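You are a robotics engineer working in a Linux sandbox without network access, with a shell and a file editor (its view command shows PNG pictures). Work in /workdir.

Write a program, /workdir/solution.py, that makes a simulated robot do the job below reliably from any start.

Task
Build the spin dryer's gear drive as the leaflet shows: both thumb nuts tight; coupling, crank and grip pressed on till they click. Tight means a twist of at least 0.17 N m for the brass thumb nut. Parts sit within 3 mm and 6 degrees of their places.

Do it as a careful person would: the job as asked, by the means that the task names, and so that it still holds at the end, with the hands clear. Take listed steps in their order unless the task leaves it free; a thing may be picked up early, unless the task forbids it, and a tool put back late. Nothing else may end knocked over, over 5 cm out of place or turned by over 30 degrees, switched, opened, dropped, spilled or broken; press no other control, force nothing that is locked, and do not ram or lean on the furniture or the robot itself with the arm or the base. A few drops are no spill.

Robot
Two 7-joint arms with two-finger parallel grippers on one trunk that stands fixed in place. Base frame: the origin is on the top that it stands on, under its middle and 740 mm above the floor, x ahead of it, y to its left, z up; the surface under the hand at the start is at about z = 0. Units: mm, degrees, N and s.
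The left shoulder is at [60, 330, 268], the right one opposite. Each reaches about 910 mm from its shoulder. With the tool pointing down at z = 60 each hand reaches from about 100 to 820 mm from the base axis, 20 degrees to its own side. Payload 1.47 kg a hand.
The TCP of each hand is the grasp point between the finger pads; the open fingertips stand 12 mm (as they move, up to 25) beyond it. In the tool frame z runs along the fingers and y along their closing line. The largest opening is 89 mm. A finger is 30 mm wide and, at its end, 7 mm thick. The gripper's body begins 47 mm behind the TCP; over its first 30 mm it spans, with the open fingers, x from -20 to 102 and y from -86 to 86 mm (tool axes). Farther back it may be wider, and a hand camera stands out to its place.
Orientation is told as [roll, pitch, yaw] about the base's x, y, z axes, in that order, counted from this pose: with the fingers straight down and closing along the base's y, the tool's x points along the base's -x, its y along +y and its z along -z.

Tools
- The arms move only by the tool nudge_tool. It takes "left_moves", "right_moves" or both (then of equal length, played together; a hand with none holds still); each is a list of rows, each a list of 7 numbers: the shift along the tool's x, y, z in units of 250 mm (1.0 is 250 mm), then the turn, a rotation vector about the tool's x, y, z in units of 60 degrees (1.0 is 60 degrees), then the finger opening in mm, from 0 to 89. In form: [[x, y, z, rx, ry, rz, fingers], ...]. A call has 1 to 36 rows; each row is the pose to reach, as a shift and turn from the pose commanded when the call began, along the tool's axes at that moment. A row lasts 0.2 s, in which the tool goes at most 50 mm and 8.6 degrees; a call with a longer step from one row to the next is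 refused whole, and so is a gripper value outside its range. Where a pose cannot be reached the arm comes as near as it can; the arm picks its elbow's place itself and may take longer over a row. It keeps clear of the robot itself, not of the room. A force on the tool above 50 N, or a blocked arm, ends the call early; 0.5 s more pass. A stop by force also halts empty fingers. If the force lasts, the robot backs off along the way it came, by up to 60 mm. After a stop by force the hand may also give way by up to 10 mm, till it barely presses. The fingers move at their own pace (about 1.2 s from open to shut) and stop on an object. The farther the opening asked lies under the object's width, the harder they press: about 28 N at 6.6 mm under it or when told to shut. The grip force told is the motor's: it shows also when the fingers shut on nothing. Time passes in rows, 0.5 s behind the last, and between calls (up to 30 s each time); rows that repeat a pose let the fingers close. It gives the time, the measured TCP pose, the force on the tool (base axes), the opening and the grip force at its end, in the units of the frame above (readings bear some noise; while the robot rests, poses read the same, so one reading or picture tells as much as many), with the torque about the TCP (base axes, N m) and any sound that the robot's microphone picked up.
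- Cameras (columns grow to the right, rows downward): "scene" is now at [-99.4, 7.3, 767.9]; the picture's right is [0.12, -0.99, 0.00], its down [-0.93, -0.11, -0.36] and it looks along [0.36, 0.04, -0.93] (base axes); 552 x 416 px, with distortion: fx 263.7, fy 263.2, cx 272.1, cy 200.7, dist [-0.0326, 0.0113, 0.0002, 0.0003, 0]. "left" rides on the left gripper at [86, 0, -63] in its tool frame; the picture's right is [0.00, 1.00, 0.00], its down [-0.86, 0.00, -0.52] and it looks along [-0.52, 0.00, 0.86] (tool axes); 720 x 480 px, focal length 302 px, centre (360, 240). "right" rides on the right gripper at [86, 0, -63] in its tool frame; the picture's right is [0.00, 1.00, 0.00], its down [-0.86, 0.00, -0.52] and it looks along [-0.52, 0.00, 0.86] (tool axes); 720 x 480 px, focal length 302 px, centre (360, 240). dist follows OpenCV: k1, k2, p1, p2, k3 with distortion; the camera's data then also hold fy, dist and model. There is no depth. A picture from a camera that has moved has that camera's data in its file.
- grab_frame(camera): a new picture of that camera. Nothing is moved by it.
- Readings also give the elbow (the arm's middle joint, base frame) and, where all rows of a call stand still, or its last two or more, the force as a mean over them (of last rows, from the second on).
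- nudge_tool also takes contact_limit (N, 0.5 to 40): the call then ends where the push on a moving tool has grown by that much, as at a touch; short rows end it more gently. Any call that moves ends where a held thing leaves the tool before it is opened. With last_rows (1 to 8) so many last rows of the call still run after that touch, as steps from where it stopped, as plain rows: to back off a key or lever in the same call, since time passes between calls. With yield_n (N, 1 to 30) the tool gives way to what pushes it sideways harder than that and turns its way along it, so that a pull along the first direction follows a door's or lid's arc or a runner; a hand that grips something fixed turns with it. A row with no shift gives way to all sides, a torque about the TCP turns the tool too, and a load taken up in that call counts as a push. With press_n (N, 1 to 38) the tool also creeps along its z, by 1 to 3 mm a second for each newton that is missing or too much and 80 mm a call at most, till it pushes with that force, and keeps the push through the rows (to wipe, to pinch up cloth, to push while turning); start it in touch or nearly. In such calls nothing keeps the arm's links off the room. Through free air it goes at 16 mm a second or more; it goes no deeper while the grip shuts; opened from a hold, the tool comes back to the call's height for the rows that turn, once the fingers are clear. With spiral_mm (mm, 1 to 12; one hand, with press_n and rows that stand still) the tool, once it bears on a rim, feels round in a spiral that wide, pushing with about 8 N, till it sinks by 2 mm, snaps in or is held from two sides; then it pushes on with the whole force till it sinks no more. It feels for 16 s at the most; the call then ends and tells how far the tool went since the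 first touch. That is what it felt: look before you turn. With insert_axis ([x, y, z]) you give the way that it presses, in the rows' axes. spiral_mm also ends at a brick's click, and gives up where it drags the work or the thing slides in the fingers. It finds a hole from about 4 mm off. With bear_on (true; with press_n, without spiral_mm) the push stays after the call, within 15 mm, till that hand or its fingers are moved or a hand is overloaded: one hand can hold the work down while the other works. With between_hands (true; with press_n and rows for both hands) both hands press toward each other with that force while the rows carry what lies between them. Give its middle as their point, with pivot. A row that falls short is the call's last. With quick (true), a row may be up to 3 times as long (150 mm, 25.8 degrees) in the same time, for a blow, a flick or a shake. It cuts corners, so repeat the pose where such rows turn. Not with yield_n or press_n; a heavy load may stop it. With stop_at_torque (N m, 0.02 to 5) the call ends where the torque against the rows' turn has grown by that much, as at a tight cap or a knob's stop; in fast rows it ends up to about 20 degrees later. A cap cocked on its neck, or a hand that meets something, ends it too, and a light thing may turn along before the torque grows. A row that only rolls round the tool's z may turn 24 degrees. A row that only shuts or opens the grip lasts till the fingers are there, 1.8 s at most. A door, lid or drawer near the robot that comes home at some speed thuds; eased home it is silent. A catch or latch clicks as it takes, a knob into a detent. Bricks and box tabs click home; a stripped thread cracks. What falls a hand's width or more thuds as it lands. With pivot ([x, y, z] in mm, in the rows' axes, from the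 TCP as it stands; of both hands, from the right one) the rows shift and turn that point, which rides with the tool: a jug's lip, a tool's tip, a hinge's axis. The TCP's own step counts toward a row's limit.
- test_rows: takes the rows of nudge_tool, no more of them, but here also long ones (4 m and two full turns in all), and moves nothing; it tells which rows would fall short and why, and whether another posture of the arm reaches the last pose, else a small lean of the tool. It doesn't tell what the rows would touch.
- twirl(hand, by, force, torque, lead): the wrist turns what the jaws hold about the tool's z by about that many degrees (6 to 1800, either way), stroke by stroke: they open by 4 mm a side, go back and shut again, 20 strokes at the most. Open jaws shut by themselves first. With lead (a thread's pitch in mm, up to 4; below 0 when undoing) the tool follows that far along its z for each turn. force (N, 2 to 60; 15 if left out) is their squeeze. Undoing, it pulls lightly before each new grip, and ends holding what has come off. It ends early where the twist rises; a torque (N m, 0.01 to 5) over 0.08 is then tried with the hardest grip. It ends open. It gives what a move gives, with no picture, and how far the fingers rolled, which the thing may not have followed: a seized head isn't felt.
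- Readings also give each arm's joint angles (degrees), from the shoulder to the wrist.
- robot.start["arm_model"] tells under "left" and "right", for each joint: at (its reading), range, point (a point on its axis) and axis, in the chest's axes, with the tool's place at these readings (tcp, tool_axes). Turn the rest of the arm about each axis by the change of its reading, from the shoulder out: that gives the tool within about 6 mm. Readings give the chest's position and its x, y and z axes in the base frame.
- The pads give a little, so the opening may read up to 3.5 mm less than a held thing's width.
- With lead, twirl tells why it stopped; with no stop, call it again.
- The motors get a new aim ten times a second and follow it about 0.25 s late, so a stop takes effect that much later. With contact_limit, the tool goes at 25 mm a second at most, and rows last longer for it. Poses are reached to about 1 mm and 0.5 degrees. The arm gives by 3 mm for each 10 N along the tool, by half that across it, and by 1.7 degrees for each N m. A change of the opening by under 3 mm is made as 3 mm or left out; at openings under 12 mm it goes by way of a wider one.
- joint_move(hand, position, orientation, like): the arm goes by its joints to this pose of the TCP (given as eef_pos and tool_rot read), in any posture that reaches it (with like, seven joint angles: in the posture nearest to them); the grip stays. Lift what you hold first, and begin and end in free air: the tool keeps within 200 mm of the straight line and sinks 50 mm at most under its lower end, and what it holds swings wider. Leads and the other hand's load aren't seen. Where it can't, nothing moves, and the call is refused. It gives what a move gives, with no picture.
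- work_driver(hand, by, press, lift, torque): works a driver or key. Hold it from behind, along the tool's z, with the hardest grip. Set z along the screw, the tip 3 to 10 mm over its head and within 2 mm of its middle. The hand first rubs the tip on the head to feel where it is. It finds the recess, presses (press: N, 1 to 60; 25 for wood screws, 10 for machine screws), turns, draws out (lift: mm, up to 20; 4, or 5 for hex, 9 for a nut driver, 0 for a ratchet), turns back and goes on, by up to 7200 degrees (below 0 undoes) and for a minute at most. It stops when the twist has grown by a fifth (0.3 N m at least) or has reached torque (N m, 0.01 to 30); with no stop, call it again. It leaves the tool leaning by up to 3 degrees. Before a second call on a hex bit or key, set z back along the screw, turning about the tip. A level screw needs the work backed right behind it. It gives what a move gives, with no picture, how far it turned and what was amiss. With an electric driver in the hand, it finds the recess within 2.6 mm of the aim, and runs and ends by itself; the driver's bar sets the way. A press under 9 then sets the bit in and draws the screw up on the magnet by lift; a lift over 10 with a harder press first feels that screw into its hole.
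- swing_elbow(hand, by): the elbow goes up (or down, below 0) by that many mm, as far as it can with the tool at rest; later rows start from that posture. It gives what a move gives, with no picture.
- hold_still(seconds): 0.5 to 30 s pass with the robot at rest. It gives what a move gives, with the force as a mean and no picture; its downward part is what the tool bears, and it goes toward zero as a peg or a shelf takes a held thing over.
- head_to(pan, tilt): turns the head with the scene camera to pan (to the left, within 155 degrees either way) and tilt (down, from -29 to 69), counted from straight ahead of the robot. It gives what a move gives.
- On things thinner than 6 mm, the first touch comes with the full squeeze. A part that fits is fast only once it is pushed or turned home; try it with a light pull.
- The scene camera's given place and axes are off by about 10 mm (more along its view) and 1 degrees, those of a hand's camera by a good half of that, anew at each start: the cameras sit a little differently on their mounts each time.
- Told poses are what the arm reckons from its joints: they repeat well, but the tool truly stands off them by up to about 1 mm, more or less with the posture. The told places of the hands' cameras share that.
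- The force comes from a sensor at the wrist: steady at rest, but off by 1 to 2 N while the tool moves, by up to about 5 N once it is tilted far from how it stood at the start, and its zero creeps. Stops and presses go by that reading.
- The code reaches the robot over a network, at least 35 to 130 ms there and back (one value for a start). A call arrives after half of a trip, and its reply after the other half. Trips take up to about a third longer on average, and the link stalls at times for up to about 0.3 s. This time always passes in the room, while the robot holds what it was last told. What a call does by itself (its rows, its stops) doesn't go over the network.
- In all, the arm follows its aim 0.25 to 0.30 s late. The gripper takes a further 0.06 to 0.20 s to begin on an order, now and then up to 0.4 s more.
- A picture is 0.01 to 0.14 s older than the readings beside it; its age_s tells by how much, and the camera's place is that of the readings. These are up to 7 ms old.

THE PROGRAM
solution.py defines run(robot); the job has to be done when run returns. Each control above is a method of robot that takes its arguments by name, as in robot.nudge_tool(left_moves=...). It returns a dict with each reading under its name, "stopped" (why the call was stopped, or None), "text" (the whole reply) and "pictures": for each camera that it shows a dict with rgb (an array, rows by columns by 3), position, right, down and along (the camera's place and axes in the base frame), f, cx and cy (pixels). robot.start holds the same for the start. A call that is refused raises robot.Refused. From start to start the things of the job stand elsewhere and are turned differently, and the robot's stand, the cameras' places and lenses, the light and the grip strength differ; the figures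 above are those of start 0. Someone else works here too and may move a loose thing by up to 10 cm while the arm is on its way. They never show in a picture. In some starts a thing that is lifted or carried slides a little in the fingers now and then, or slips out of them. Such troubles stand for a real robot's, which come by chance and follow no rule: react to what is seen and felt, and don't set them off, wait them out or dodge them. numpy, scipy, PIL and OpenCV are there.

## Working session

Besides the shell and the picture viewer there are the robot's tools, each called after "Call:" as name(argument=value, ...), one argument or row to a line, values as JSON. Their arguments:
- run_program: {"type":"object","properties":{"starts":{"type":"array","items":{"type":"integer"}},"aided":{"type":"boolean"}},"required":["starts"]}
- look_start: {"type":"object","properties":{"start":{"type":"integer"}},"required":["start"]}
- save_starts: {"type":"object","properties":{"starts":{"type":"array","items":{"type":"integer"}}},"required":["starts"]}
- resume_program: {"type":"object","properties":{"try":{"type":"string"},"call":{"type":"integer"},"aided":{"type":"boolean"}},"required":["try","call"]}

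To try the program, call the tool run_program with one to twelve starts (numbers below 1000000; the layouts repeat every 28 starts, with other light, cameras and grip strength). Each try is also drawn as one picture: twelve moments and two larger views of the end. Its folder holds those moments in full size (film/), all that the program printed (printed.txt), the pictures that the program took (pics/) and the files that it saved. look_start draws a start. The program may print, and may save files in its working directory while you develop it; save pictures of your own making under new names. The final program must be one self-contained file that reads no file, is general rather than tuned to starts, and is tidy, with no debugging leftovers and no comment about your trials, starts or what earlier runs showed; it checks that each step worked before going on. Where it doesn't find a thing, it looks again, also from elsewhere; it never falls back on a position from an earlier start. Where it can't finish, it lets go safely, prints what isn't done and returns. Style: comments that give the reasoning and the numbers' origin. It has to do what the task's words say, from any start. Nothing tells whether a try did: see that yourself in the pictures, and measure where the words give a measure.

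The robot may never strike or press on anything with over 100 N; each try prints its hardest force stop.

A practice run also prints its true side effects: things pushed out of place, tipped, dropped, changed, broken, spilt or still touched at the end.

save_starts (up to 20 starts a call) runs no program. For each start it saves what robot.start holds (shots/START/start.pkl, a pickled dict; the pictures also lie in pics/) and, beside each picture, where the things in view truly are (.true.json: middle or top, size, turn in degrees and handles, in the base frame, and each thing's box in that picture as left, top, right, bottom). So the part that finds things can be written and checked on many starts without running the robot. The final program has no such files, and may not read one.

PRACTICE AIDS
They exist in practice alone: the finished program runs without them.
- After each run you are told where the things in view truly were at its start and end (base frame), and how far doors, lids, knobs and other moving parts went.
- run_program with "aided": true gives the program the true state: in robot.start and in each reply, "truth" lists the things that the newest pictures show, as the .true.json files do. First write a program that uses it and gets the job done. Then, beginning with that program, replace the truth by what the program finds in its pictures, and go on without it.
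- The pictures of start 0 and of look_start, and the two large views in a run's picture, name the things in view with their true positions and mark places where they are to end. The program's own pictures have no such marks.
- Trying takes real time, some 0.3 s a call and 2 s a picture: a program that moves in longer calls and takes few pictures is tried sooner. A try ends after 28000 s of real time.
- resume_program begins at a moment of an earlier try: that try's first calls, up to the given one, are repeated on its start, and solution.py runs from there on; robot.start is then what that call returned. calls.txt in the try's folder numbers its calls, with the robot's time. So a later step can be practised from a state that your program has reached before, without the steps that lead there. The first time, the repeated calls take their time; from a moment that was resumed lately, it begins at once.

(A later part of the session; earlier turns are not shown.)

```bash
cd /workdir && ls src dev && wc -l src/*.py && cat src/a_geometry.py src/b_things.py
```

```text
dev:
build.sh
cal0.pkl
cal1.pkl
crop.py
draw.py
dv.py
ex1.py
ex2.py
ex3.py
ex4.py
ex5.py
geo1.py
geo2.py
geo3.py
geo4.py
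geo5.py
geo6.py
hull.pkl
kin0.py
lib0.py
m2.py
m3.py
m4.py
m5.py
m6.py
m7.py
m8.py
m9.py
mont.py
mont0.png
mont1.png
mont2.png
resume.txt
t1.py
t2.py
t3.py
t4.py
t5.py
t6.py
t7.py
truth.py
v.png
v2.png
v3.png
vis0.py
x1.py
x2.py
x_common.py
x_room0.py

src:
a_geometry.py
b_things.py
c_vision.py
d_room.py
e_arm.py
f_bench.py
g_search.py
  110 src/a_geometry.py
  130 src/b_things.py
  146 src/c_vision.py
  171 src/d_room.py
  170 src/e_arm.py
  203 src/f_bench.py
  173 src/g_search.py
 1103 total
import itertools

import cv2
import numpy as np
from scipy.spatial import ConvexHull
from scipy.spatial.transform import Rotation

# ---------------------------------------------------------------------------------------------
# Poses: 4 x 4 matrices, in mm and degrees
# ---------------------------------------------------------------------------------------------

inv = np.linalg.inv
norm = np.linalg.norm
TOOL_DOWN = np.diag([-1.0, 1, -1, 1])  # the tool's axes at roll = pitch = yaw = 0


def shift(x=0.0, y=0.0, z=0.0):
    T = np.eye(4)
    T[:3, 3] = x, y, z
    return T


def turn(x=0.0, y=0.0, z=0.0):
    """The turn about a rotation vector."""
    T = np.eye(4)
    T[:3, :3] = cv2.Rodrigues(np.radians(np.array([x, y, z], float)))[0]
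    return T


def turn_of(T):
    return Rotation.from_matrix(T[:3, :3]).as_rotvec(degrees=True)


def carry(T, points):
    return np.asarray(points, float) @ T[:3, :3].T + T[:3, 3]


def heading(v):
    return np.degrees(np.arctan2(v[1], v[0]))


def wrap(angle, period=360.0):
    return (angle + period / 2) % period - period / 2


def framed(axes, origin):
    """The frame with the axes of one pose and the origin of another."""
    T = axes.copy()
    T[:3, 3] = origin[:3, 3]
    return T


# ---------------------------------------------------------------------------------------------
# Bodies: convex solids and sharp rims, used both to match pictures and to keep clear of things
# ---------------------------------------------------------------------------------------------

def ring(r, z, x=0.0, y=0.0, n=32):
    a = np.arange(n) * 2 * np.pi / n
    return np.c_[x + r * np.cos(a), y + r * np.sin(a), np.full(n, float(z))]


def lathe(profile, x=0.0, y=0.0, n=32):
    return np.vstack([ring(r, z, x, y, n) for r, z in profile])


def drum(r, z0, z1, x=0.0, y=0.0, n=32):
    return lathe([(r, z0), (r, z1)], x, y, n)


def box(xs, ys, zs):
    return np.array(list(itertools.product(xs, ys, zs)), float)


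class Body:
    """solids show their outline, rims are closed lines, and cores only hide and obstruct.

    A matt body shows no edges against itself.
    """

    def __init__(self, solids=(), rims=(), cores=(), matt=False):
        self.solids, self.rims, self.matt = list(solids), list(rims), matt
        self.lumps = lumps = self.solids + list(cores)
        planes = [np.unique(ConvexHull(v).equations.round(4), axis=0) for v in lumps]
        self.first = np.cumsum([0] + [len(p) for p in planes[:-1]])
        self.planes = np.vstack(planes).astype(np.float32)
        self.points = np.vstack(lumps + self.rims)
        self.middle = (self.points.min(0) + self.points.max(0)) / 2
        self.radius = norm(self.points - self.middle, axis=1).max()

    def heights(self, points):
        return self.planes[:, :3] @ points.T.astype(np.float32) + self.planes[:, 3:]

    def distance(self, points):
        """A lower bound of each point's distance, below 0 inside."""
        far = norm(points - self.middle, axis=1) - self.radius
        near = far < 100
        if near.any():
            far[near] = np.maximum.reduceat(self.heights(points[near]), self.first).min(0)
        return far

    def hides(self, eye, points, swell):
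        """Which lines of sight pass through the body, made thicker by swell."""
        at_eye = self.heights(eye[None]) - np.float32(swell)
        at_end = self.heights(points) - np.float32(swell)
        with np.errstate(divide="ignore", invalid="ignore"):
            t = at_eye / (at_eye - at_end)
        enter = np.maximum.reduceat(np.where(at_eye > 0, np.where(at_end > 0, 2, t), 0), self.first)
        leave = np.minimum.reduceat(np.where(at_end > 0, t, 1), self.first)
        return (enter < leave).any(0)


# ---------------------------------------------------------------------------------------------
# The things. Sizes were measured in close pictures; a part's origin is the middle of its foot
# and its z is its axis as mounted.
# ---------------------------------------------------------------------------------------------

def teeth(n, z, phase=0.0):
    """The outline of a gear of module 1.5, with a tooth on x when phase is 0."""
    a = (np.arange(n)[:, None] + phase + [-0.3, -0.22, -0.08, 0.08, 0.22, 0.3]) * 2 * np.pi / n
    r = 0.75 * n + np.array([-1.9, 0, 1.5, 1.5, 0, -1.9])
    return np.c_[(r * np.cos(a)).ravel(), (r * np.sin(a)).ravel(), np.full(6 * n, float(z))]


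def hexagon(r, z):
    return carry(turn(z=30), ring(r, z, n=6))


def oblong(x, y, z):
    return np.array([[-x, -y, z], [x, -y, z], [x, y, z], [-x, y, z]], float)


PLATE_TOP, PILLAR_TOP, STUD_TOP, STUD_X = 10.0, 44.6, 63.0, 88.0
PIN_X = {"yellow": -29.95, "white": 6.55, "pinion": 39.9}
PIN_TOP = {"yellow": 40.0, "white": 44.4, "pinion": 35.9}
PINS = Body(solids=[lathe([(2.82, 10), (2.82, PIN_TOP[k] - 1), (1.8, PIN_TOP[k])], PIN_X[k], 0, 16) for k in PIN_X])
BASE = Body(
    solids=[lathe([(3.63, 10), (3.63, 12.4), (2.2, 13.2)], x, y, 16)
            for x in (-70, 70) for y in (-29.1, 29.1)]
    + PINS.solids
    + [drum(7.9, PLATE_TOP, PILLAR_TOP, x) for x in (-STUD_X, STUD_X)]
    + [lathe([(2.9, PILLAR_TOP), (2.9, STUD_TOP - 1), (1.9, STUD_TOP)], x, 0, 16)
       for x in (-STUD_X, STUD_X)],
    rims=[oblong(104.3, 39.26, PLATE_TOP)],
    cores=[box((-104.3, 104.3), (-39.26, 39.26), (0, PLATE_TOP))])

REST = Body(cores=[box((x - 7, x + 7), (-27, 27), (0, 14)) for x in (-60, 60)] + [box((-60, 60), (-5, 5), (0, 8))])


class Kind:
    """What is known of one kind of part.

    tint: the ranges of its colour against the top (see tints).
    tilts: the turns about its x in which it can come to rest, the usual one first.
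    hold: its width between the pads, the lowest that the fingers may go on it, and its top there.
    period: the turn after which it looks the same again (0: any).
    """

    def __init__(self, name, body, tint, tilts, hold=None, period=0, round=True):
        self.name, self.body, self.tint, self.hold, self.period, self.round = name, body, tint, hold, period, round
        self.rests = [shift(z=-carry(turn(x=tilt), body.points)[:, 2].min()) @ turn(x=tilt) for tilt in tilts]


# The yellow gear's tip. Like the crank's hole, it has a flat towards x.
HEX = Body(solids=[np.vstack([hexagon(5.75, 52), hexagon(5.75, 60.4), hexagon(4.3, 62)])],
           rims=[hexagon(5.75, 60.4), hexagon(4.3, 62)])
BLACK = (-9, -0.45), (-0.02, 0.45), (-0.08, 0.08)
PALE = (-0.6, 9), (0.13, 0.55), (-0.08, 0.08)
KINDS = {
    "base": Kind("base", BASE, ((-9, 0.2), (-9, -0.2), (-0.2, 0.2)), [0], round=False),
    "pinion": Kind(
        "red pinion",
        Body(solids=[drum(6.3, 8.2, 32.3), drum(4.75, 32.3, 47), lathe([(3.5, 47), (3.5, 55), (2.5, 56)])],
             rims=[teeth(12, 8.2), teeth(12, 0)], cores=[drum(10, 0, 8.2)]),
        ((-9, 9), (0.4, 9), (-9, -0.12)), [0, 98.5], (12.6, 14, 32), 30),
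    "white": Kind(
        "white double gear",
        Body(solids=[drum(6.2, 20.5, 32)], rims=[teeth(32, 8.2), teeth(32, 0), teeth(12, 20.5), ring(3.0, 32)],
             cores=[drum(25, 0, 8.2), drum(9, 8.2, 20.5)]),
        PALE, [0, 129], (12.4, 21.5, 32), 90),
    "spacer": Kind(
        "black spacer", Body(solids=[drum(9, 0, 12.8)], rims=[ring(9, 12.8), ring(3.8, 12.8), ring(3.8, 0)]),
        BLACK, [0, 90], (18, 3, 12.8)),
    "yellow": Kind(
        "yellow crank gear",
        Body(solids=[drum(10, 8, 20.5), drum(6.9, 20.5, 52), *HEX.solids],
             rims=[teeth(36, 8, 0.5), teeth(36, 0, 0.5), *HEX.rims], cores=[drum(28, 0, 8)]),
        ((-9, 9), (0.65, 9), (0.15, 9)), [0, 113.4], (13.8, 30, 52), 60),
    "bridge": Kind(
        "silver bridge plate",
        Body(solids=[box((-103, 103), (-16, 16), (0, 7))],
             rims=[oblong(103, 16, 7), ring(3.2, 7, -STUD_X), ring(7.1, 7, PIN_X["yellow"]),
                   ring(5.05, 7, PIN_X["pinion"]), ring(3.2, 7, STUD_X)]),
        PALE, [0], (32, -3, 7), round=False),
    "nut": Kind(
        "brass thumb nut", Body(solids=[drum(12.4, 5, 13), drum(6, 0, 5)], rims=[ring(12.4, 13), ring(2.9, 13), ring(2.9, 0)]),
        ((-9, 9), (0.6, 9), (0.03, 9)), [0, 90, 180], (24.8, 3, 13)),
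    "coupling": Kind(
        "green coupling",
        Body(solids=[drum(10.85, 0, 11.2)]
             + [carry(turn(z=a), box((5.2, 10.4), (-2.15, 2.15), (11.2, 16))) for a in (0, 120, 240)],
             rims=[ring(4.6, 0)]),
        ((-9, 9), (-0.3, 0.45), (0.17, 9)), [0, 90, 180], (21.7, 3, 11), 120),
    "crank": Kind(
        "grey crank",
        Body(solids=[drum(12, 0, 12.2), drum(8.8, 0, 12.1, 61), box((5, 61), (-6.3, 6.3), (0.4, 10.3)),
                     lathe([(3.95, 12.1), (3.95, 36.5), (3, 37.5)], 61)], rims=[hexagon(5.9, 12.2), hexagon(5.9, 0)]),
        ((-1.4, 9), (0.07, 0.45), (-0.08, 0.08)), [0], (24, 3, 12), round=False),
    "grip": Kind(
        "black crank grip",
        Body(solids=[lathe([(10.8, 0), (10.8, 34.5), (7.7, 37.6)])], rims=[ring(4.5, 0)]),
        BLACK, [90, 0, 180], (21.6, 15, 34)),
}
ORDER = ("pinion", "white", "spacer", "yellow", "bridge", "nut", "nut", "coupling", "crank", "grip")  # the leaflet's
CRANK_ARM = 61.0
CRANK_PIN = (7.9, 14, 36)  # the hold by which a lying crank is stood up
KINDS["bridge"].rests.insert(0, shift(z=14))  # on its rest
# On its side the crank lies on hub and boss, whose radii differ by 3.2 mm.
KINDS["crank"].rests[:0] = [shift(z=12) @ turn(y=3) @ turn(x=side) for side in (-90, 90)]


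def fingertip(opening):
    """How far the tips stand beyond the TCP: the fingers swing on links 55 mm long."""
    return np.sqrt(55 ** 2 - (35.465 - (88.8 - min(opening, 88.8)) / 2) ** 2) - 29.48


def fingers(opening):
    """Both fingers in the tool frame: blade, pad and rib, and the knuckles that hide them."""
    def slab(half, corner, ys, end):
        a = np.radians([0, 30, 60, 90])
        side = np.vstack([np.c_[half - corner + corner * np.cos(a), end - corner + corner * np.sin(a)],
                          [half, -54.5]])
        return np.array([[s * x, y, z] for x, z in side for s in (1, -1) for y in ys])

    def both(lumps):
        return [(v + [0, opening / 2, fingertip(opening)]) * [1, s, 1] for v in lumps for s in (1, -1)]

    return Body(solids=both([slab(15.93, 3.91, (2.08, 6.93), 0), slab(14.61, 2.69, (0.08, 2.08), -1.33),
                             box((-7.82, 7.82), (2.08, 13.91), (-54.5, -11.56))]),
                cores=both([box((-18, 18), (-3, 34), (-77.5, -39.5))]), matt=True)
```

```bash
cd /workdir && cat src/c_vision.py src/d_room.py
```

```text
# ---------------------------------------------------------------------------------------------
# Matching bodies to pictures by their edges
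# ---------------------------------------------------------------------------------------------

def told_pose(picture):
    T = shift(*picture["position"])
    T[:3, :3] = Rotation.from_matrix(np.array([picture[k] for k in ("right", "down", "along")]).T).as_matrix()
    return T


class View:
    """One picture, taken from pose."""

    def __init__(self, picture, pose, hiding=()):
        self.rgb = picture["rgb"]
        self.image = cv2.GaussianBlur(self.rgb.astype(np.float32), (0, 0), 0.6)
        self.pose = pose
        self.eye = self.pose[:3, 3]
        self.f = np.array([picture["f"], picture.get("fy", picture["f"])])
        self.centre = np.array([picture["cx"], picture["cy"]]) - 0.5  # pixel middles are whole
        self.dist = picture.get("dist")
        self.size = np.array(self.rgb.shape[1::-1])
        self.hiding = list(hiding)  # (body, pose) of what the hand itself puts into the picture

    def project(self, points):
        C = (points - self.eye) @ self.pose[:3, :3]
        p = C[..., :2] / np.maximum(C[..., 2:], 1.0)
        if self.dist is not None:
            r2 = np.minimum((p * p).sum(-1, keepdims=True), 2.5)
            p = p * (1 + self.dist[0] * r2 + self.dist[1] * r2 ** 2)
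        return p * self.f + self.centre

    def shows(self, pixels, border=3):
        return ((pixels > border) & (pixels < self.size - 1 - border)).all(-1)

    def colours(self, pixels):
        p = pixels.astype(np.float32)
        return cv2.remap(self.image, p[..., 0], p[..., 1], cv2.INTER_LINEAR,
                         borderMode=cv2.BORDER_REPLICATE)

    def contour(self, body, T, others=(), step=2.0):
        """Points on the body's visible edges, about step pixels apart, with their image normals."""
        starts, ends = [], []
        for k, lump in enumerate(body.solids + body.rims):
            if k < len(body.solids):
                flat = self.project(carry(T, lump)).astype(np.float32)
                lump = lump[cv2.convexHull(flat, returnPoints=False)[:, 0]]
            starts.append(lump)
            ends.append(np.roll(lump, -1, 0))
        A, B = np.vstack(starts), np.vstack(ends)
        along = self.project(carry(T, B)) - self.project(carry(T, A))
        length = norm(along, axis=1) + 1e-9
        run = np.r_[0, np.cumsum(np.minimum(length, 1000))]
        at = np.arange(step / 2, run[-1], step)
        k = np.searchsorted(run, at) - 1
        own = A[k] + (B - A)[k] * ((at - run[k]) / np.diff(run)[k])[:, None]
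        normals = (along[:, ::-1] * [1, -1] / length[:, None])[k]
        points = carry(T, own)
        seen = self.shows(self.project(points))
        eye = carry(inv(T), self.eye)
        seen[seen] = ~body.hides(eye, 2 * own[seen] - eye if body.matt else own[seen], -0.12)
        for other, U in self.hiding + list(others):
            back = inv(U)
            seen[seen] = ~other.hides(carry(back, self.eye), carry(back, points[seen]), 0.7)
        return points[seen], normals[seen]

    def edges(self, pixels, normals, reach):
        """The offset of the strongest near edge along each normal, and its strength from 0 to 1."""
        t = np.arange(-reach - 1, reach + 1.01, 0.5)
        line = pixels[:, None] + t[None, :, None] * normals[:, None]
        sideways = normals[:, None, ::-1] * [-1, 1]
        profile = sum(self.colours(line + s * sideways) for s in (-0.8, 0, 0.8)) / 3
        g = norm(profile[:, 2:] - profile[:, :-2], axis=2)
        t = t[2:-2]
        peak = (g[:, 1:-1] >= g[:, :-2]) & (g[:, 1:-1] > g[:, 2:])
        k = np.argmax(peak * g[:, 1:-1] * np.exp(-(t / reach) ** 2), axis=1)
        a, b, c = (g[np.arange(len(g)), k + i] for i in range(3))
        offset = t[k] + 0.25 * (a - c) / np.minimum(a - 2 * b + c, -1e-6)
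        return offset, np.where(peak.any(1), np.clip(b / 12, 0, 1), 0)  # 12 grey levels: beyond grain

    def match(self, body, T, others=()):
        """The share of the body's visible edges that the picture bears out."""
        points, normals = self.contour(body, T, others)
        if len(points) < 10:
            return 0.0
        offset, strength = self.edges(self.project(points), normals, 2.0)
        return float(np.mean(strength * np.exp(-(offset / 0.8) ** 2)))

    def fit(self, body, T, sigma, frame=None, others=(), riders=(), reach=6):
        """The pose near T in which the body's edges lie on those in the picture.

        sigma tells how far it may be shifted and turned along the axes of frame (0: not at all).
        others stand in the way, riders move with it, and reach is the first search width in pixels.
        """
        frame = shift(*T[:3, 3]) if frame is None else frame
        sigma = np.array(sigma, float)
        free = np.nonzero(sigma)[0]
        x = np.zeros(6)

        def motion(x):
            return frame @ shift(*x[:3]) @ turn(*x[3:]) @ inv(frame)

        for width in [w for w in (30, 25, 20, 15, 10, 6, 4, 3, 2, 1.5, 1.5) if w <= reach]:
            now = motion(x)
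            group = [(b, now @ U) for b, U in [(body, T), *riders]]
            found = [self.contour(b, U, [*others, *group[:k], *group[k + 1:]]) for k, (b, U) in enumerate(group)]
            points, normals = (np.vstack(column) for column in zip(*found))
            if not len(points):
                break
            pixels = self.project(points)
            offset, strength = self.edges(pixels, normals, width)
            nudged = [self.project(carry(motion(x + 0.01 * np.eye(6)[k]) @ inv(now), points)) for k in free]
            J = ((np.array(nudged) - pixels) * normals).sum(2).T / 0.01
            step = np.zeros(len(free))
            for power in (1, 1, 1, 2, 2, 2):  # edges that don't agree count less and less
                w = strength / (1 + ((offset - J @ step) / (width / 4)) ** 2) ** power
                step = np.linalg.solve(J.T @ (J * w[:, None]) + np.diag(sigma[free] ** -2),
                                       J.T @ (w * offset) - x[free] / sigma[free] ** 2)
            x[free] += step
        return motion(x) @ T

    def outline(self, body, T):
        """The body's convex lumps as polygons in the picture."""
        return [cv2.convexHull(self.project(carry(T, v)).astype(np.float32))[:, 0] for v in body.lumps]

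    def cover(self, things):
        """The pixels that these (body, pose) take up."""
        polygons = [p for body, T in things for p in self.outline(body, T)]
        return filled(polygons, self.size) > 0

    def at_height(self, pixel, z):
        """Where a pixel's line of sight passes that height (for the hand cameras: no distortion)."""
        ray = self.pose[:3, :3] @ np.r_[(pixel - self.centre) / self.f, 1]
        return self.eye + ray * (z - self.eye[2]) / min(ray[2], -1e-3)


def filled(polygons, size):
    mask = np.zeros(size[::-1], np.uint8)
    for p in polygons:
        cv2.fillConvexPoly(mask, np.clip(p * 16, -1e6, 1e6).round().astype(np.int32), 1, shift=4)
    return mask


def disc(width):
    return cv2.getStructuringElement(cv2.MORPH_ELLIPSE, (width, width))

# ---------------------------------------------------------------------------------------------
# The room: wherever a camera sees the bench's top, its line of sight was free
# ---------------------------------------------------------------------------------------------

class Room:
    CELL = 5.0
    LEVELS = (0, 25, 50, 80, 120, 170, 220)
    TALL = 280  # what has not been seen may be as tall as the leaflet, the tallest thing here

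    def __init__(self):
        self.cells = np.moveaxis(np.mgrid[-600:1100:self.CELL, -1200:1200:self.CELL, :1][..., 0], 0, -1)
        self.height = np.full(self.cells.shape[:2], self.TALL, np.float32)
        self.walls = self.edges = np.zeros((0, 3))  # (nx, ny, d): inside while n . p < d
        self.slabs = []

    def find_top(self, view, robot):
        """Set view.top: smooth stretches, outside the mask robot, with the colour of the top.

        The top is bluer than walls, floor and leaflet by 0.25 and more in log colour; coloured
        light moves its own colour by up to 0.25, but gently.
        """
        L = np.log(cv2.GaussianBlur(view.image, (0, 0), 1.4) + 8)
        slope = np.hypot(*(norm(cv2.Sobel(L, -1, *way), axis=2) for way in ((1, 0), (0, 1)))) / 8
        smooth = (slope < 0.035) & ~robot
        known = self.height == 0
        if not known.any():  # the robot stands on the top
            known = norm(self.cells - [150, 0, 0], axis=2) < 250
        pixels = view.project(self.cells[known])
        u, v = pixels[view.shows(pixels)].round().astype(int).T
        view.top = np.zeros_like(smooth)
        if smooth[v, u].sum() < 50:
            return
        L = L - np.median(L[v, u][smooth[v, u]], axis=0)
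        blue, green = L @ [-2, 1, 1], L @ [-1, 2, -1]
        _, labels, stats, _ = cv2.connectedComponentsWithStats(np.uint8(smooth & (blue > -0.3)), connectivity=4)
        areas = stats[:, cv2.CC_STAT_AREA] / labels.size
        for k in np.nonzero(areas > 0.004)[0][1:]:
            patch = labels == k
            # The leaflet's drawings have the top's colour too, but lie over no known top.
            if np.median(blue[patch]) > -0.15 and abs(np.median(green[patch])) < 0.12 and (
                    areas[k] > 0.04 or patch[v, u].sum() > 20):
                view.top |= patch

    def learn(self, view):
        for z in self.LEVELS:
            i, j = np.nonzero(self.height > z)
            pixels = view.project(self.cells[i, j] + [0, 0, z])
            shown = view.shows(pixels)
            u, v = pixels[shown].round().astype(int).T
            free = view.top[v, u]
            self.height[i[shown][free], j[shown][free]] = z

    def chart(self, things, robot_balls):
        """Work out the walls and the distances to all that is not one of the known things."""
        top = cv2.morphologyEx(np.uint8(self.height == 0), cv2.MORPH_OPEN, disc(5))
        corners = cv2.boxPoints(cv2.minAreaRect(self.cells[top > 0, :2].astype(np.float32))).astype(float)
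        self.middle = np.r_[corners.mean(0), 0]
        out = (corners + np.roll(corners, 1, 0)) / 2 - self.middle[:2]
        normals = out / norm(out, axis=1, keepdims=True)
        self.edges = np.c_[normals, (normals * corners).sum(1)]
        # The long side at the robot's back is open. At the others a wall may rise, though not
        # through where the arms stood at the start.
        back = np.argmin(normals[:, 0] / norm(out, axis=1))
        self.walls = np.delete(self.edges, back, 0) + [0, 0, 15]  # the top's rim isn't in its mask
        middles, radii = robot_balls
        self.walls[:, 2] = np.maximum(self.walls[:, 2], (middles[:, :2] @ self.walls[:, :2].T + radii[:, None]).max(0))

        for body, T in things:
            near = norm(self.cells - T[:3, 3] * [1, 1, 0], axis=2) < body.radius + norm(body.middle[:2]) + 20
            gaps = [body.distance(carry(inv(T), self.cells[near] + [0, 0, z])) for z in (5, 18)]
            self.height[near] *= np.min(gaps, axis=0) > 15
        height = self.height * (self.cells[..., :2] @ normals[back] < self.edges[back, 2] - 20)
        height = cv2.morphologyEx(height, cv2.MORPH_OPEN, disc(13))  # narrower is a part or a shadow
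        self.slabs = []
        for below, z in zip(self.LEVELS, self.LEVELS[1:] + (self.TALL,)):
            solid = np.uint8(height > below)
            outside, inside = (cv2.distanceTransform(m, cv2.DIST_L2, cv2.DIST_MASK_PRECISE) for m in (1 - solid, solid))
            self.slabs.append((z, (outside - inside) * self.CELL))

    def index(self, points):
        k = ((points[..., :2] - self.cells[0, 0, :2]) / self.CELL).round().astype(int)
        return tuple(np.moveaxis(np.clip(k, 0, np.array(self.height.shape) - 1), -1, 0))

    def distance(self, points):
        """From each point to the nearest obstacle that stands on the top; below 0 inside."""
        at, gaps = self.index(points), []
        for z, plan in self.slabs:
            beside, over = plan[at], points[..., 2] - z
            gaps.append(np.where((beside > 0) & (over > 0), np.hypot(beside, over), np.maximum(beside, over)))
        return np.min(gaps, axis=0)

    @staticmethod
    def inside(lines, points):
        return (lines[:, 2] - points[..., :2] @ lines[:, :2].T).min(-1)


# ---------------------------------------------------------------------------------------------
# Finding things by colour, shape and edges
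# ---------------------------------------------------------------------------------------------

def tints(view):
    """Each pixel against the top around it, in log colour: brightness, warmth and greenness."""
    L, top = np.log(view.image + 8), view.top.astype(np.float32)
    small = cv2.resize(np.dstack([L * top[..., None], top]), None, fx=0.25, fy=0.25, interpolation=cv2.INTER_AREA)
    spread = sum(weight * cv2.GaussianBlur(small, (0, 0), s) for weight, s in ((1, 2.5), (1e-2, 8), (1e-4, 30)))
    D = L - cv2.resize(spread[..., :3] / (spread[..., 3:] + 1e-20), tuple(view.size))
    return cv2.GaussianBlur(D, (0, 0), 0.6) @ np.float32([[1 / 3, 1, -0.5], [1 / 3, 0, 1], [1 / 3, -1, -0.5]])


def tinted(view, kind):
    low, high = np.array(KINDS[kind].tint).T
    return ((view.tints > low) & (view.tints < high)).all(2)


def overlay(view, signs, scale, body, T, slide):
    """Slide the body's outline over signs (+1 tinted, -1 not): how well it fills, and the pose then."""
    polygons = [p * scale for p in view.outline(body, T)]
    low, high = np.vstack(polygons).min(0).astype(int) - 5, np.vstack(polygons).max(0).astype(int) + 6
    shape = filled([p - low for p in polygons], high - low)
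    inner, around = cv2.erode(shape, disc(3)), cv2.dilate(shape, disc(7)) - shape
    stamp = np.float32(inner / max(inner.sum(), 1) - around / max(around.sum(), 1)) / 2
    rows, columns = (np.arange(low[k] - slide, high[k] + slide) for k in (1, 0))
    fits = cv2.matchTemplate(signs.take(rows, 0, mode="clip").take(columns, 1, mode="clip"), stamp, cv2.TM_CCORR)
    _, best, _, where = cv2.minMaxLoc(fits)
    middle = carry(T, body.middle)
    moved = view.at_height(view.project(middle) + (np.array(where) - slide) / scale, middle[2])
    return best, shift(*(moved - middle)) @ T


def in_sight(view, body, T, blind):
    shape = cv2.dilate(filled([p + 200 for p in view.outline(body, T)], view.size + 400), disc(7)) > 0
    return np.pad(blind, 200, constant_values=True)[shape].sum() < 0.07 * shape.sum()


def sightings(view, kind, blind, where, odds=0.75):
    """(score, pose) of whatever looks like that kind, outside the mask blind, at places where(point)."""
    body, rests = KINDS[kind].body, KINDS[kind].rests
    mask = tinted(view, kind) & ~blind
    signs = np.float32(2 * mask - 1) * ~blind
    signs[[0, -1]] = signs[:, [0, -1]] = 0
    blobs = cv2.morphologyEx(np.uint8(mask), cv2.MORPH_OPEN, disc(3))
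    count, labels, stats, middles = cv2.connectedComponentsWithStats(cv2.dilate(blobs, disc(3)))
    found = []
    for k in range(1, count):
        middle = view.at_height(middles[k], 15)
        pixel = np.dot(middle - view.eye, view.pose[:3, 2]) / view.f[0]  # its size there, in mm
        if not (0.4 < max(stats[k, 2:4]) * pixel / body.radius < 5 and where(middle)):
            continue
        rim = cv2.dilate(np.uint8(labels == k), disc(25)) > cv2.dilate(np.uint8(labels == k), disc(15))
        if view.top[rim].mean() < 0.25:  # a part has the top around it
            continue
        scale = min(1, max(pixel / 1.5, 14 * pixel / body.radius))
        scaled = cv2.resize(signs, None, fx=scale, fy=scale, interpolation=cv2.INTER_AREA)
        step = int(np.clip(600 / body.radius, 6, 20))
        guesses = []
        for rest in rests:
            for spin in range(0, 360, 360 if KINDS[kind].round and abs(rest[2, 2]) > 0.99 else step):
                T = turn(z=spin) @ rest
                own = carry(T, body.middle)
                T = shift(*(view.at_height(middles[k], own[2]) - own)) @ T
                fill, T = overlay(view, scaled, scale, body, T, int(0.7 * body.radius / pixel * scale) + 2)
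                guesses.append((fill * (1 if np.isclose(rest[2, 2], rests[0][2, 2], atol=0.1) else odds), T))
        guesses.sort(key=lambda guess: -guess[0])
        tried = [(fill, view.fit(body, T, [4, 4, 0, 0, 0, 6], shift(*carry(T, body.middle))))
                 for fill, T in guesses[:6] if fill > max(0.4, guesses[0][0] - 0.15)]
        if tried:
            score, T = max(((fill * view.match(body, T), T) for fill, T in tried), key=lambda one: one[0])
            if in_sight(view, body, T, blind):  # else it may be a piece of something else
                found.append((score, T))
    return found
```

```bash
cd /workdir && cat src/e_arm.py
```

```text
# ---------------------------------------------------------------------------------------------
# The arms: kinematics, and balls that stand for their bulk
# ---------------------------------------------------------------------------------------------

SHOULDER = {"left": np.array([60.0, 330, 268]), "right": np.array([60.0, -330, 268])}
SENSE = {"left": -1, "right": 1}  # the left arm counts joints 1, 3, 5 and 7 the other way round
# From each joint to the next with all readings at 0, and the joints' ranges (from arm_model).
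LINKS = np.array([(0, 0, 0), (0, 0, 0), (52.5, 0, 293), (-77.5, 0, 342.5), (0, 0, 0), (-76, 0, 97),
                  (0, 0, 149.8)])
LOWEST = np.array([-175, -116, -175, -3, -175, -95, -175.0]) + 4
HIGHEST = np.array([175, 118, 175, 181, 175, 178, 175.0]) - 4
# (joint, x, y, z, radius) in the frame behind that joint, from the right arm's outline in the
# scene camera; the left arm is its mirror image. The last three balls are the wrist.
ARM_BALLS = np.array([(1, 0, -15, 0, 55), (1, 0, 78, 0, 55), (1, 0, 88, 65, 48), (1, 0, 75, 130, 52),
                      (1, 0, 0, 140, 58), (2, 15, 0, 215, 52), (3, 0, 0, 0, 58), (3, 0, -65, 0, 55),
                      (3, -38, -78, 65, 48), (3, -77.5, -62, 130, 52), (3, -77.5, 0, 140, 55),
                      (4, 0, -10, -130, 48), (4, 0, -62, -115, 45), (4, 0, -72, -55, 42),
                      (4, 0, -62, 0, 48), (5, 0, 0, 0, 52), (5, -76, 0, 0, 52), (5, -76, 0, 60, 45)])
UPPER_ARM, WRIST = slice(0, 5), slice(len(ARM_BALLS) - 3, None)  # the latter with the hand
COLUMNS = {side: Body(cores=[drum(65, 0, 25, *at[:2], 12), drum(52, 0, 200, *at[:2], 12),
                             lathe([(52, 150), (65, 220), (65, 310), (40, 325)], *at[:2], 12)])
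           for side, at in SHOULDER.items()}
# The scene camera's post: foot, ball head, clamp plate and the rod that leans back.
POST = Body(cores=[drum(50, 0, 38, n=12), drum(34, 38, 92, n=12), box((-112, 78), (-30, 30), (90, 112)),
                   np.vstack([ring(18, 106, -10, n=8), ring(18, 800, -150, n=8)])])
STAND = [(body, np.eye(4)) for body in (POST, *COLUMNS.values())]


def frames(side, Q):
    """For postures Q: each joint's place, the axes behind it, and the tool's pose."""
    Q = np.radians(np.atleast_2d(Q))
    place, axes = np.tile(SHOULDER[side], (len(Q), 1)), np.tile(np.eye(3), (len(Q), 1, 1))
    places, all_axes = [], []
    for j in range(7):
        about = np.array([0, 1, 0] if j % 2 else [0, 0, SENSE[side]])
        axes = axes @ Rotation.from_rotvec(Q[:, j, None] * about).as_matrix()
        places.append(place)
        all_axes.append(axes)
        place = place + axes @ LINKS[j]
    tool = np.tile(np.eye(4), (len(Q), 1, 1))
    tool[:, :3, :3], tool[:, :3, 3] = axes * [-1, -1, 1], place
    return np.stack(places, 1), np.stack(all_axes, 1), tool


def postures(side, goals):
    """Elbow-up postures for these tool poses, and which of them get there."""
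    goals = np.reshape(goals, (-1, 4, 4))
    bearing = heading((goals[:, :3, 3] - 200 * goals[:, :3, 2] - SHOULDER[side]).T)
    Q = np.tile([0.0, 10, 0, 115, 0, 55, 0], (len(goals), 1))
    Q[:, 0] = SENSE[side] * bearing
    Q[:, 6] = wrap(SENSE[side] * (bearing - heading(goals[:, :2, 0].T)))
    willing = np.array([1, 1, 0.02, 1, 1, 1, 1])  # joint 3 would swing the elbow sideways
    for _ in range(40):
        places, axes, tool = frames(side, Q)
        miss = np.c_[(goals[:, :3, 3] - tool[:, :3, 3]) / 300,
                     Rotation.from_matrix(goals[:, :3, :3] @ tool[:, :3, :3].swapaxes(1, 2)).as_rotvec()]
        A = np.where(np.arange(7)[:, None] % 2, axes[..., 1], SENSE[side] * axes[..., 2])
        J = np.concatenate([np.cross(A, tool[:, None, :3, 3] - places) / 300, A], 2)
        WJ = J * willing[:, None]
        step = np.degrees(WJ @ np.linalg.solve(J.swapaxes(1, 2) @ WJ + 1e-4 * np.eye(6), miss[..., None]))[..., 0]
        if np.abs(step).max() < 1e-3:
            break
        Q = np.clip(Q + step / np.maximum(1, np.abs(step).max(1, keepdims=True) / 15), LOWEST, HIGHEST)
    return Q, np.abs(miss).max(1) < 1e-3


def hand_balls(opening):
    """(x, y, z, radius) in the tool frame: fingertips, ribs, knuckles, body and camera."""
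    half, tip = opening / 2, fingertip(opening)
    balls = [(x, s * (half + y), tip - back, r) for s in (1, -1) for xs, y, back, r in (
        ((-12, -4, 4, 12), 3.5, 4, 4), ((-12, 0, 12), 3.5, 13, 4), ((-8, 8), 6, 20, 8),
        ((-8, 8), 6, 34, 9), ((0,), 16, 56, 20)) for x in xs]
    balls += [(0, s * y, -72, 25) for s in (1, -1) for y in (15, max(half + 17, 40))]
    return np.array(balls + [(45, 0, -72, 22), (82, 0, -70, 23), (0, 0, -110, 48), (0, 0, -150, 45)], float)


def arm_balls(side, Q, hand):
    """The middles (posture, ball, xyz) and the radii of the balls of an arm and its hand."""
    places, axes, tool = frames(side, Q)
    j = ARM_BALLS[:, 0].astype(int)
    arm = places[:, j] + np.einsum("nbij,bj->nbi", axes[:, j], ARM_BALLS[:, 1:4] * [1, SENSE[side], 1])
    hand_at = tool[:, None, :3, 3] + np.einsum("nij,bj->nbi", tool[:, :3, :3], hand[:, :3])
    return np.concatenate([arm, hand_at], 1), np.r_[ARM_BALLS[:, 4], hand[:, 3]]


class Arm:
    """One arm's controls, in poses of the base frame."""

    def __init__(self, robot, side):
        self.robot, self.side = robot, side
        self.clicked = False  # whether a click was heard since this was last reset
        self.read(robot.start)
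        self.asked = 89.0  # the opening last asked for
        self.load = None  # (part, its pose in the tool frame)
        self.told_camera = inv(self.pose) @ told_pose(robot.start["pictures"][side])
        self.camera = self.told_camera  # the camera's true pose in the tool frame, once calibrated
        self.trust = 0.0  # how well the fingers' outline bore that pose out

    def read(self, reply):
        self.pose = shift(*reply[self.side + "_eef_pos"])
        self.pose[:3, :3] = Rotation.from_euler("xyz", reply[self.side + "_tool_rot"], degrees=True).as_matrix()
        self.pose = self.pose @ TOOL_DOWN
        self.joints = np.array(reply[self.side + "_joint angles"], float)
        self.opening = reply[self.side + "_grip_width"]
        self.force = np.array(reply[self.side + "_force"], float)
        self.torque = np.array(reply[self.side + "_wrist_torque"], float)
        self.stopped = reply["stopped"]
        heard = [line for line in reply["text"].splitlines() if line.startswith("heard")]
        self.clicked |= any(word in line for line in heard for word in ("snap", "click"))

    def rows(self, poses):
        steps = [inv(self.pose) @ T for T in poses]
        return {self.side + "_moves": [[*map(float, np.r_[D[:3, 3] / 250, turn_of(D) / 60]), float(self.asked)]
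                                       for D in steps]}

    def play(self, poses, **options):
        self.read(self.robot.nudge_tool(**self.rows(poses), **options))

    def line(self, goal, mm=25.0, degrees=8.0, **options):
        """Go straight to goal, with at most these steps a row, and come to rest."""
        D = inv(self.pose) @ goal
        n = int(np.clip(np.ceil(max(norm(D[:3, 3]) / mm, norm(turn_of(D)) / degrees)), 1, 33))
        shares = [(k + 1) / n for k in range(n)] + [1, 1]
        self.play([self.pose @ shift(*s * D[:3, 3]) @ turn(*s * turn_of(D)) for s in shares], **options)

    def set_fingers(self, opening):
        self.asked = opening
        self.play([self.pose])

    def joint_move(self, q):
        goal = frames(self.side, q)[2][0]
        angles = Rotation.from_matrix((goal @ TOOL_DOWN)[:3, :3]).as_euler("xyz", degrees=True)
        self.read(self.robot.joint_move(hand=self.side, position=goal[:3, 3].tolist(),
                                        orientation=angles.tolist(), like=q.tolist()))

    def trace(self, q):
        """Lead the tool along the way that the joints would take to q."""
        n = int(np.abs(q - self.joints).sum() / 3) + 2
        poses = list(frames(self.side, np.linspace(self.joints, q, n))[2][1:])
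        for k in range(0, len(poses), 18):
            self.play(poses[k:k + 18])
            if self.stopped:
                return

    def off(self, goal):
        """Whether the tool has stayed clearly short of goal."""
        miss = inv(self.pose) @ goal
        return norm(miss[:3, 3]) > 4 or norm(turn_of(miss)) > 3

    def look(self, picture=None):
        picture = picture or self.robot.grab_frame(camera=self.side)["pictures"][self.side]
        if self.trust < 0.92 and not self.load:
            self.calibrate(View(picture, self.told_camera))
        tool = told_pose(picture) @ inv(self.told_camera)
        view = View(picture, tool @ self.camera, [(fingers(self.opening), tool)])
        view.tool = tool
        return view

    def calibrate(self, view):
        """Find where the camera truly sits from the outline of the fingers in its picture."""
        body = fingers(self.opening)
        # Its told place is off by about 5 mm and half a degree, which is more than one fit finds.
        guesses = [self.told_camera @ inv(self.camera)] + [shift(*at) for at in box(*[(-6, 6)] * 3)]
        for guess in guesses:
            T = view.fit(body, guess, [5, 5, 5, 0.5, 0.5, 0.5], self.told_camera, reach=30)
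            if view.match(body, T) > self.trust:
                self.camera, self.trust = inv(T) @ self.told_camera, view.match(body, T)
            if self.trust > 0.88:
                break
```

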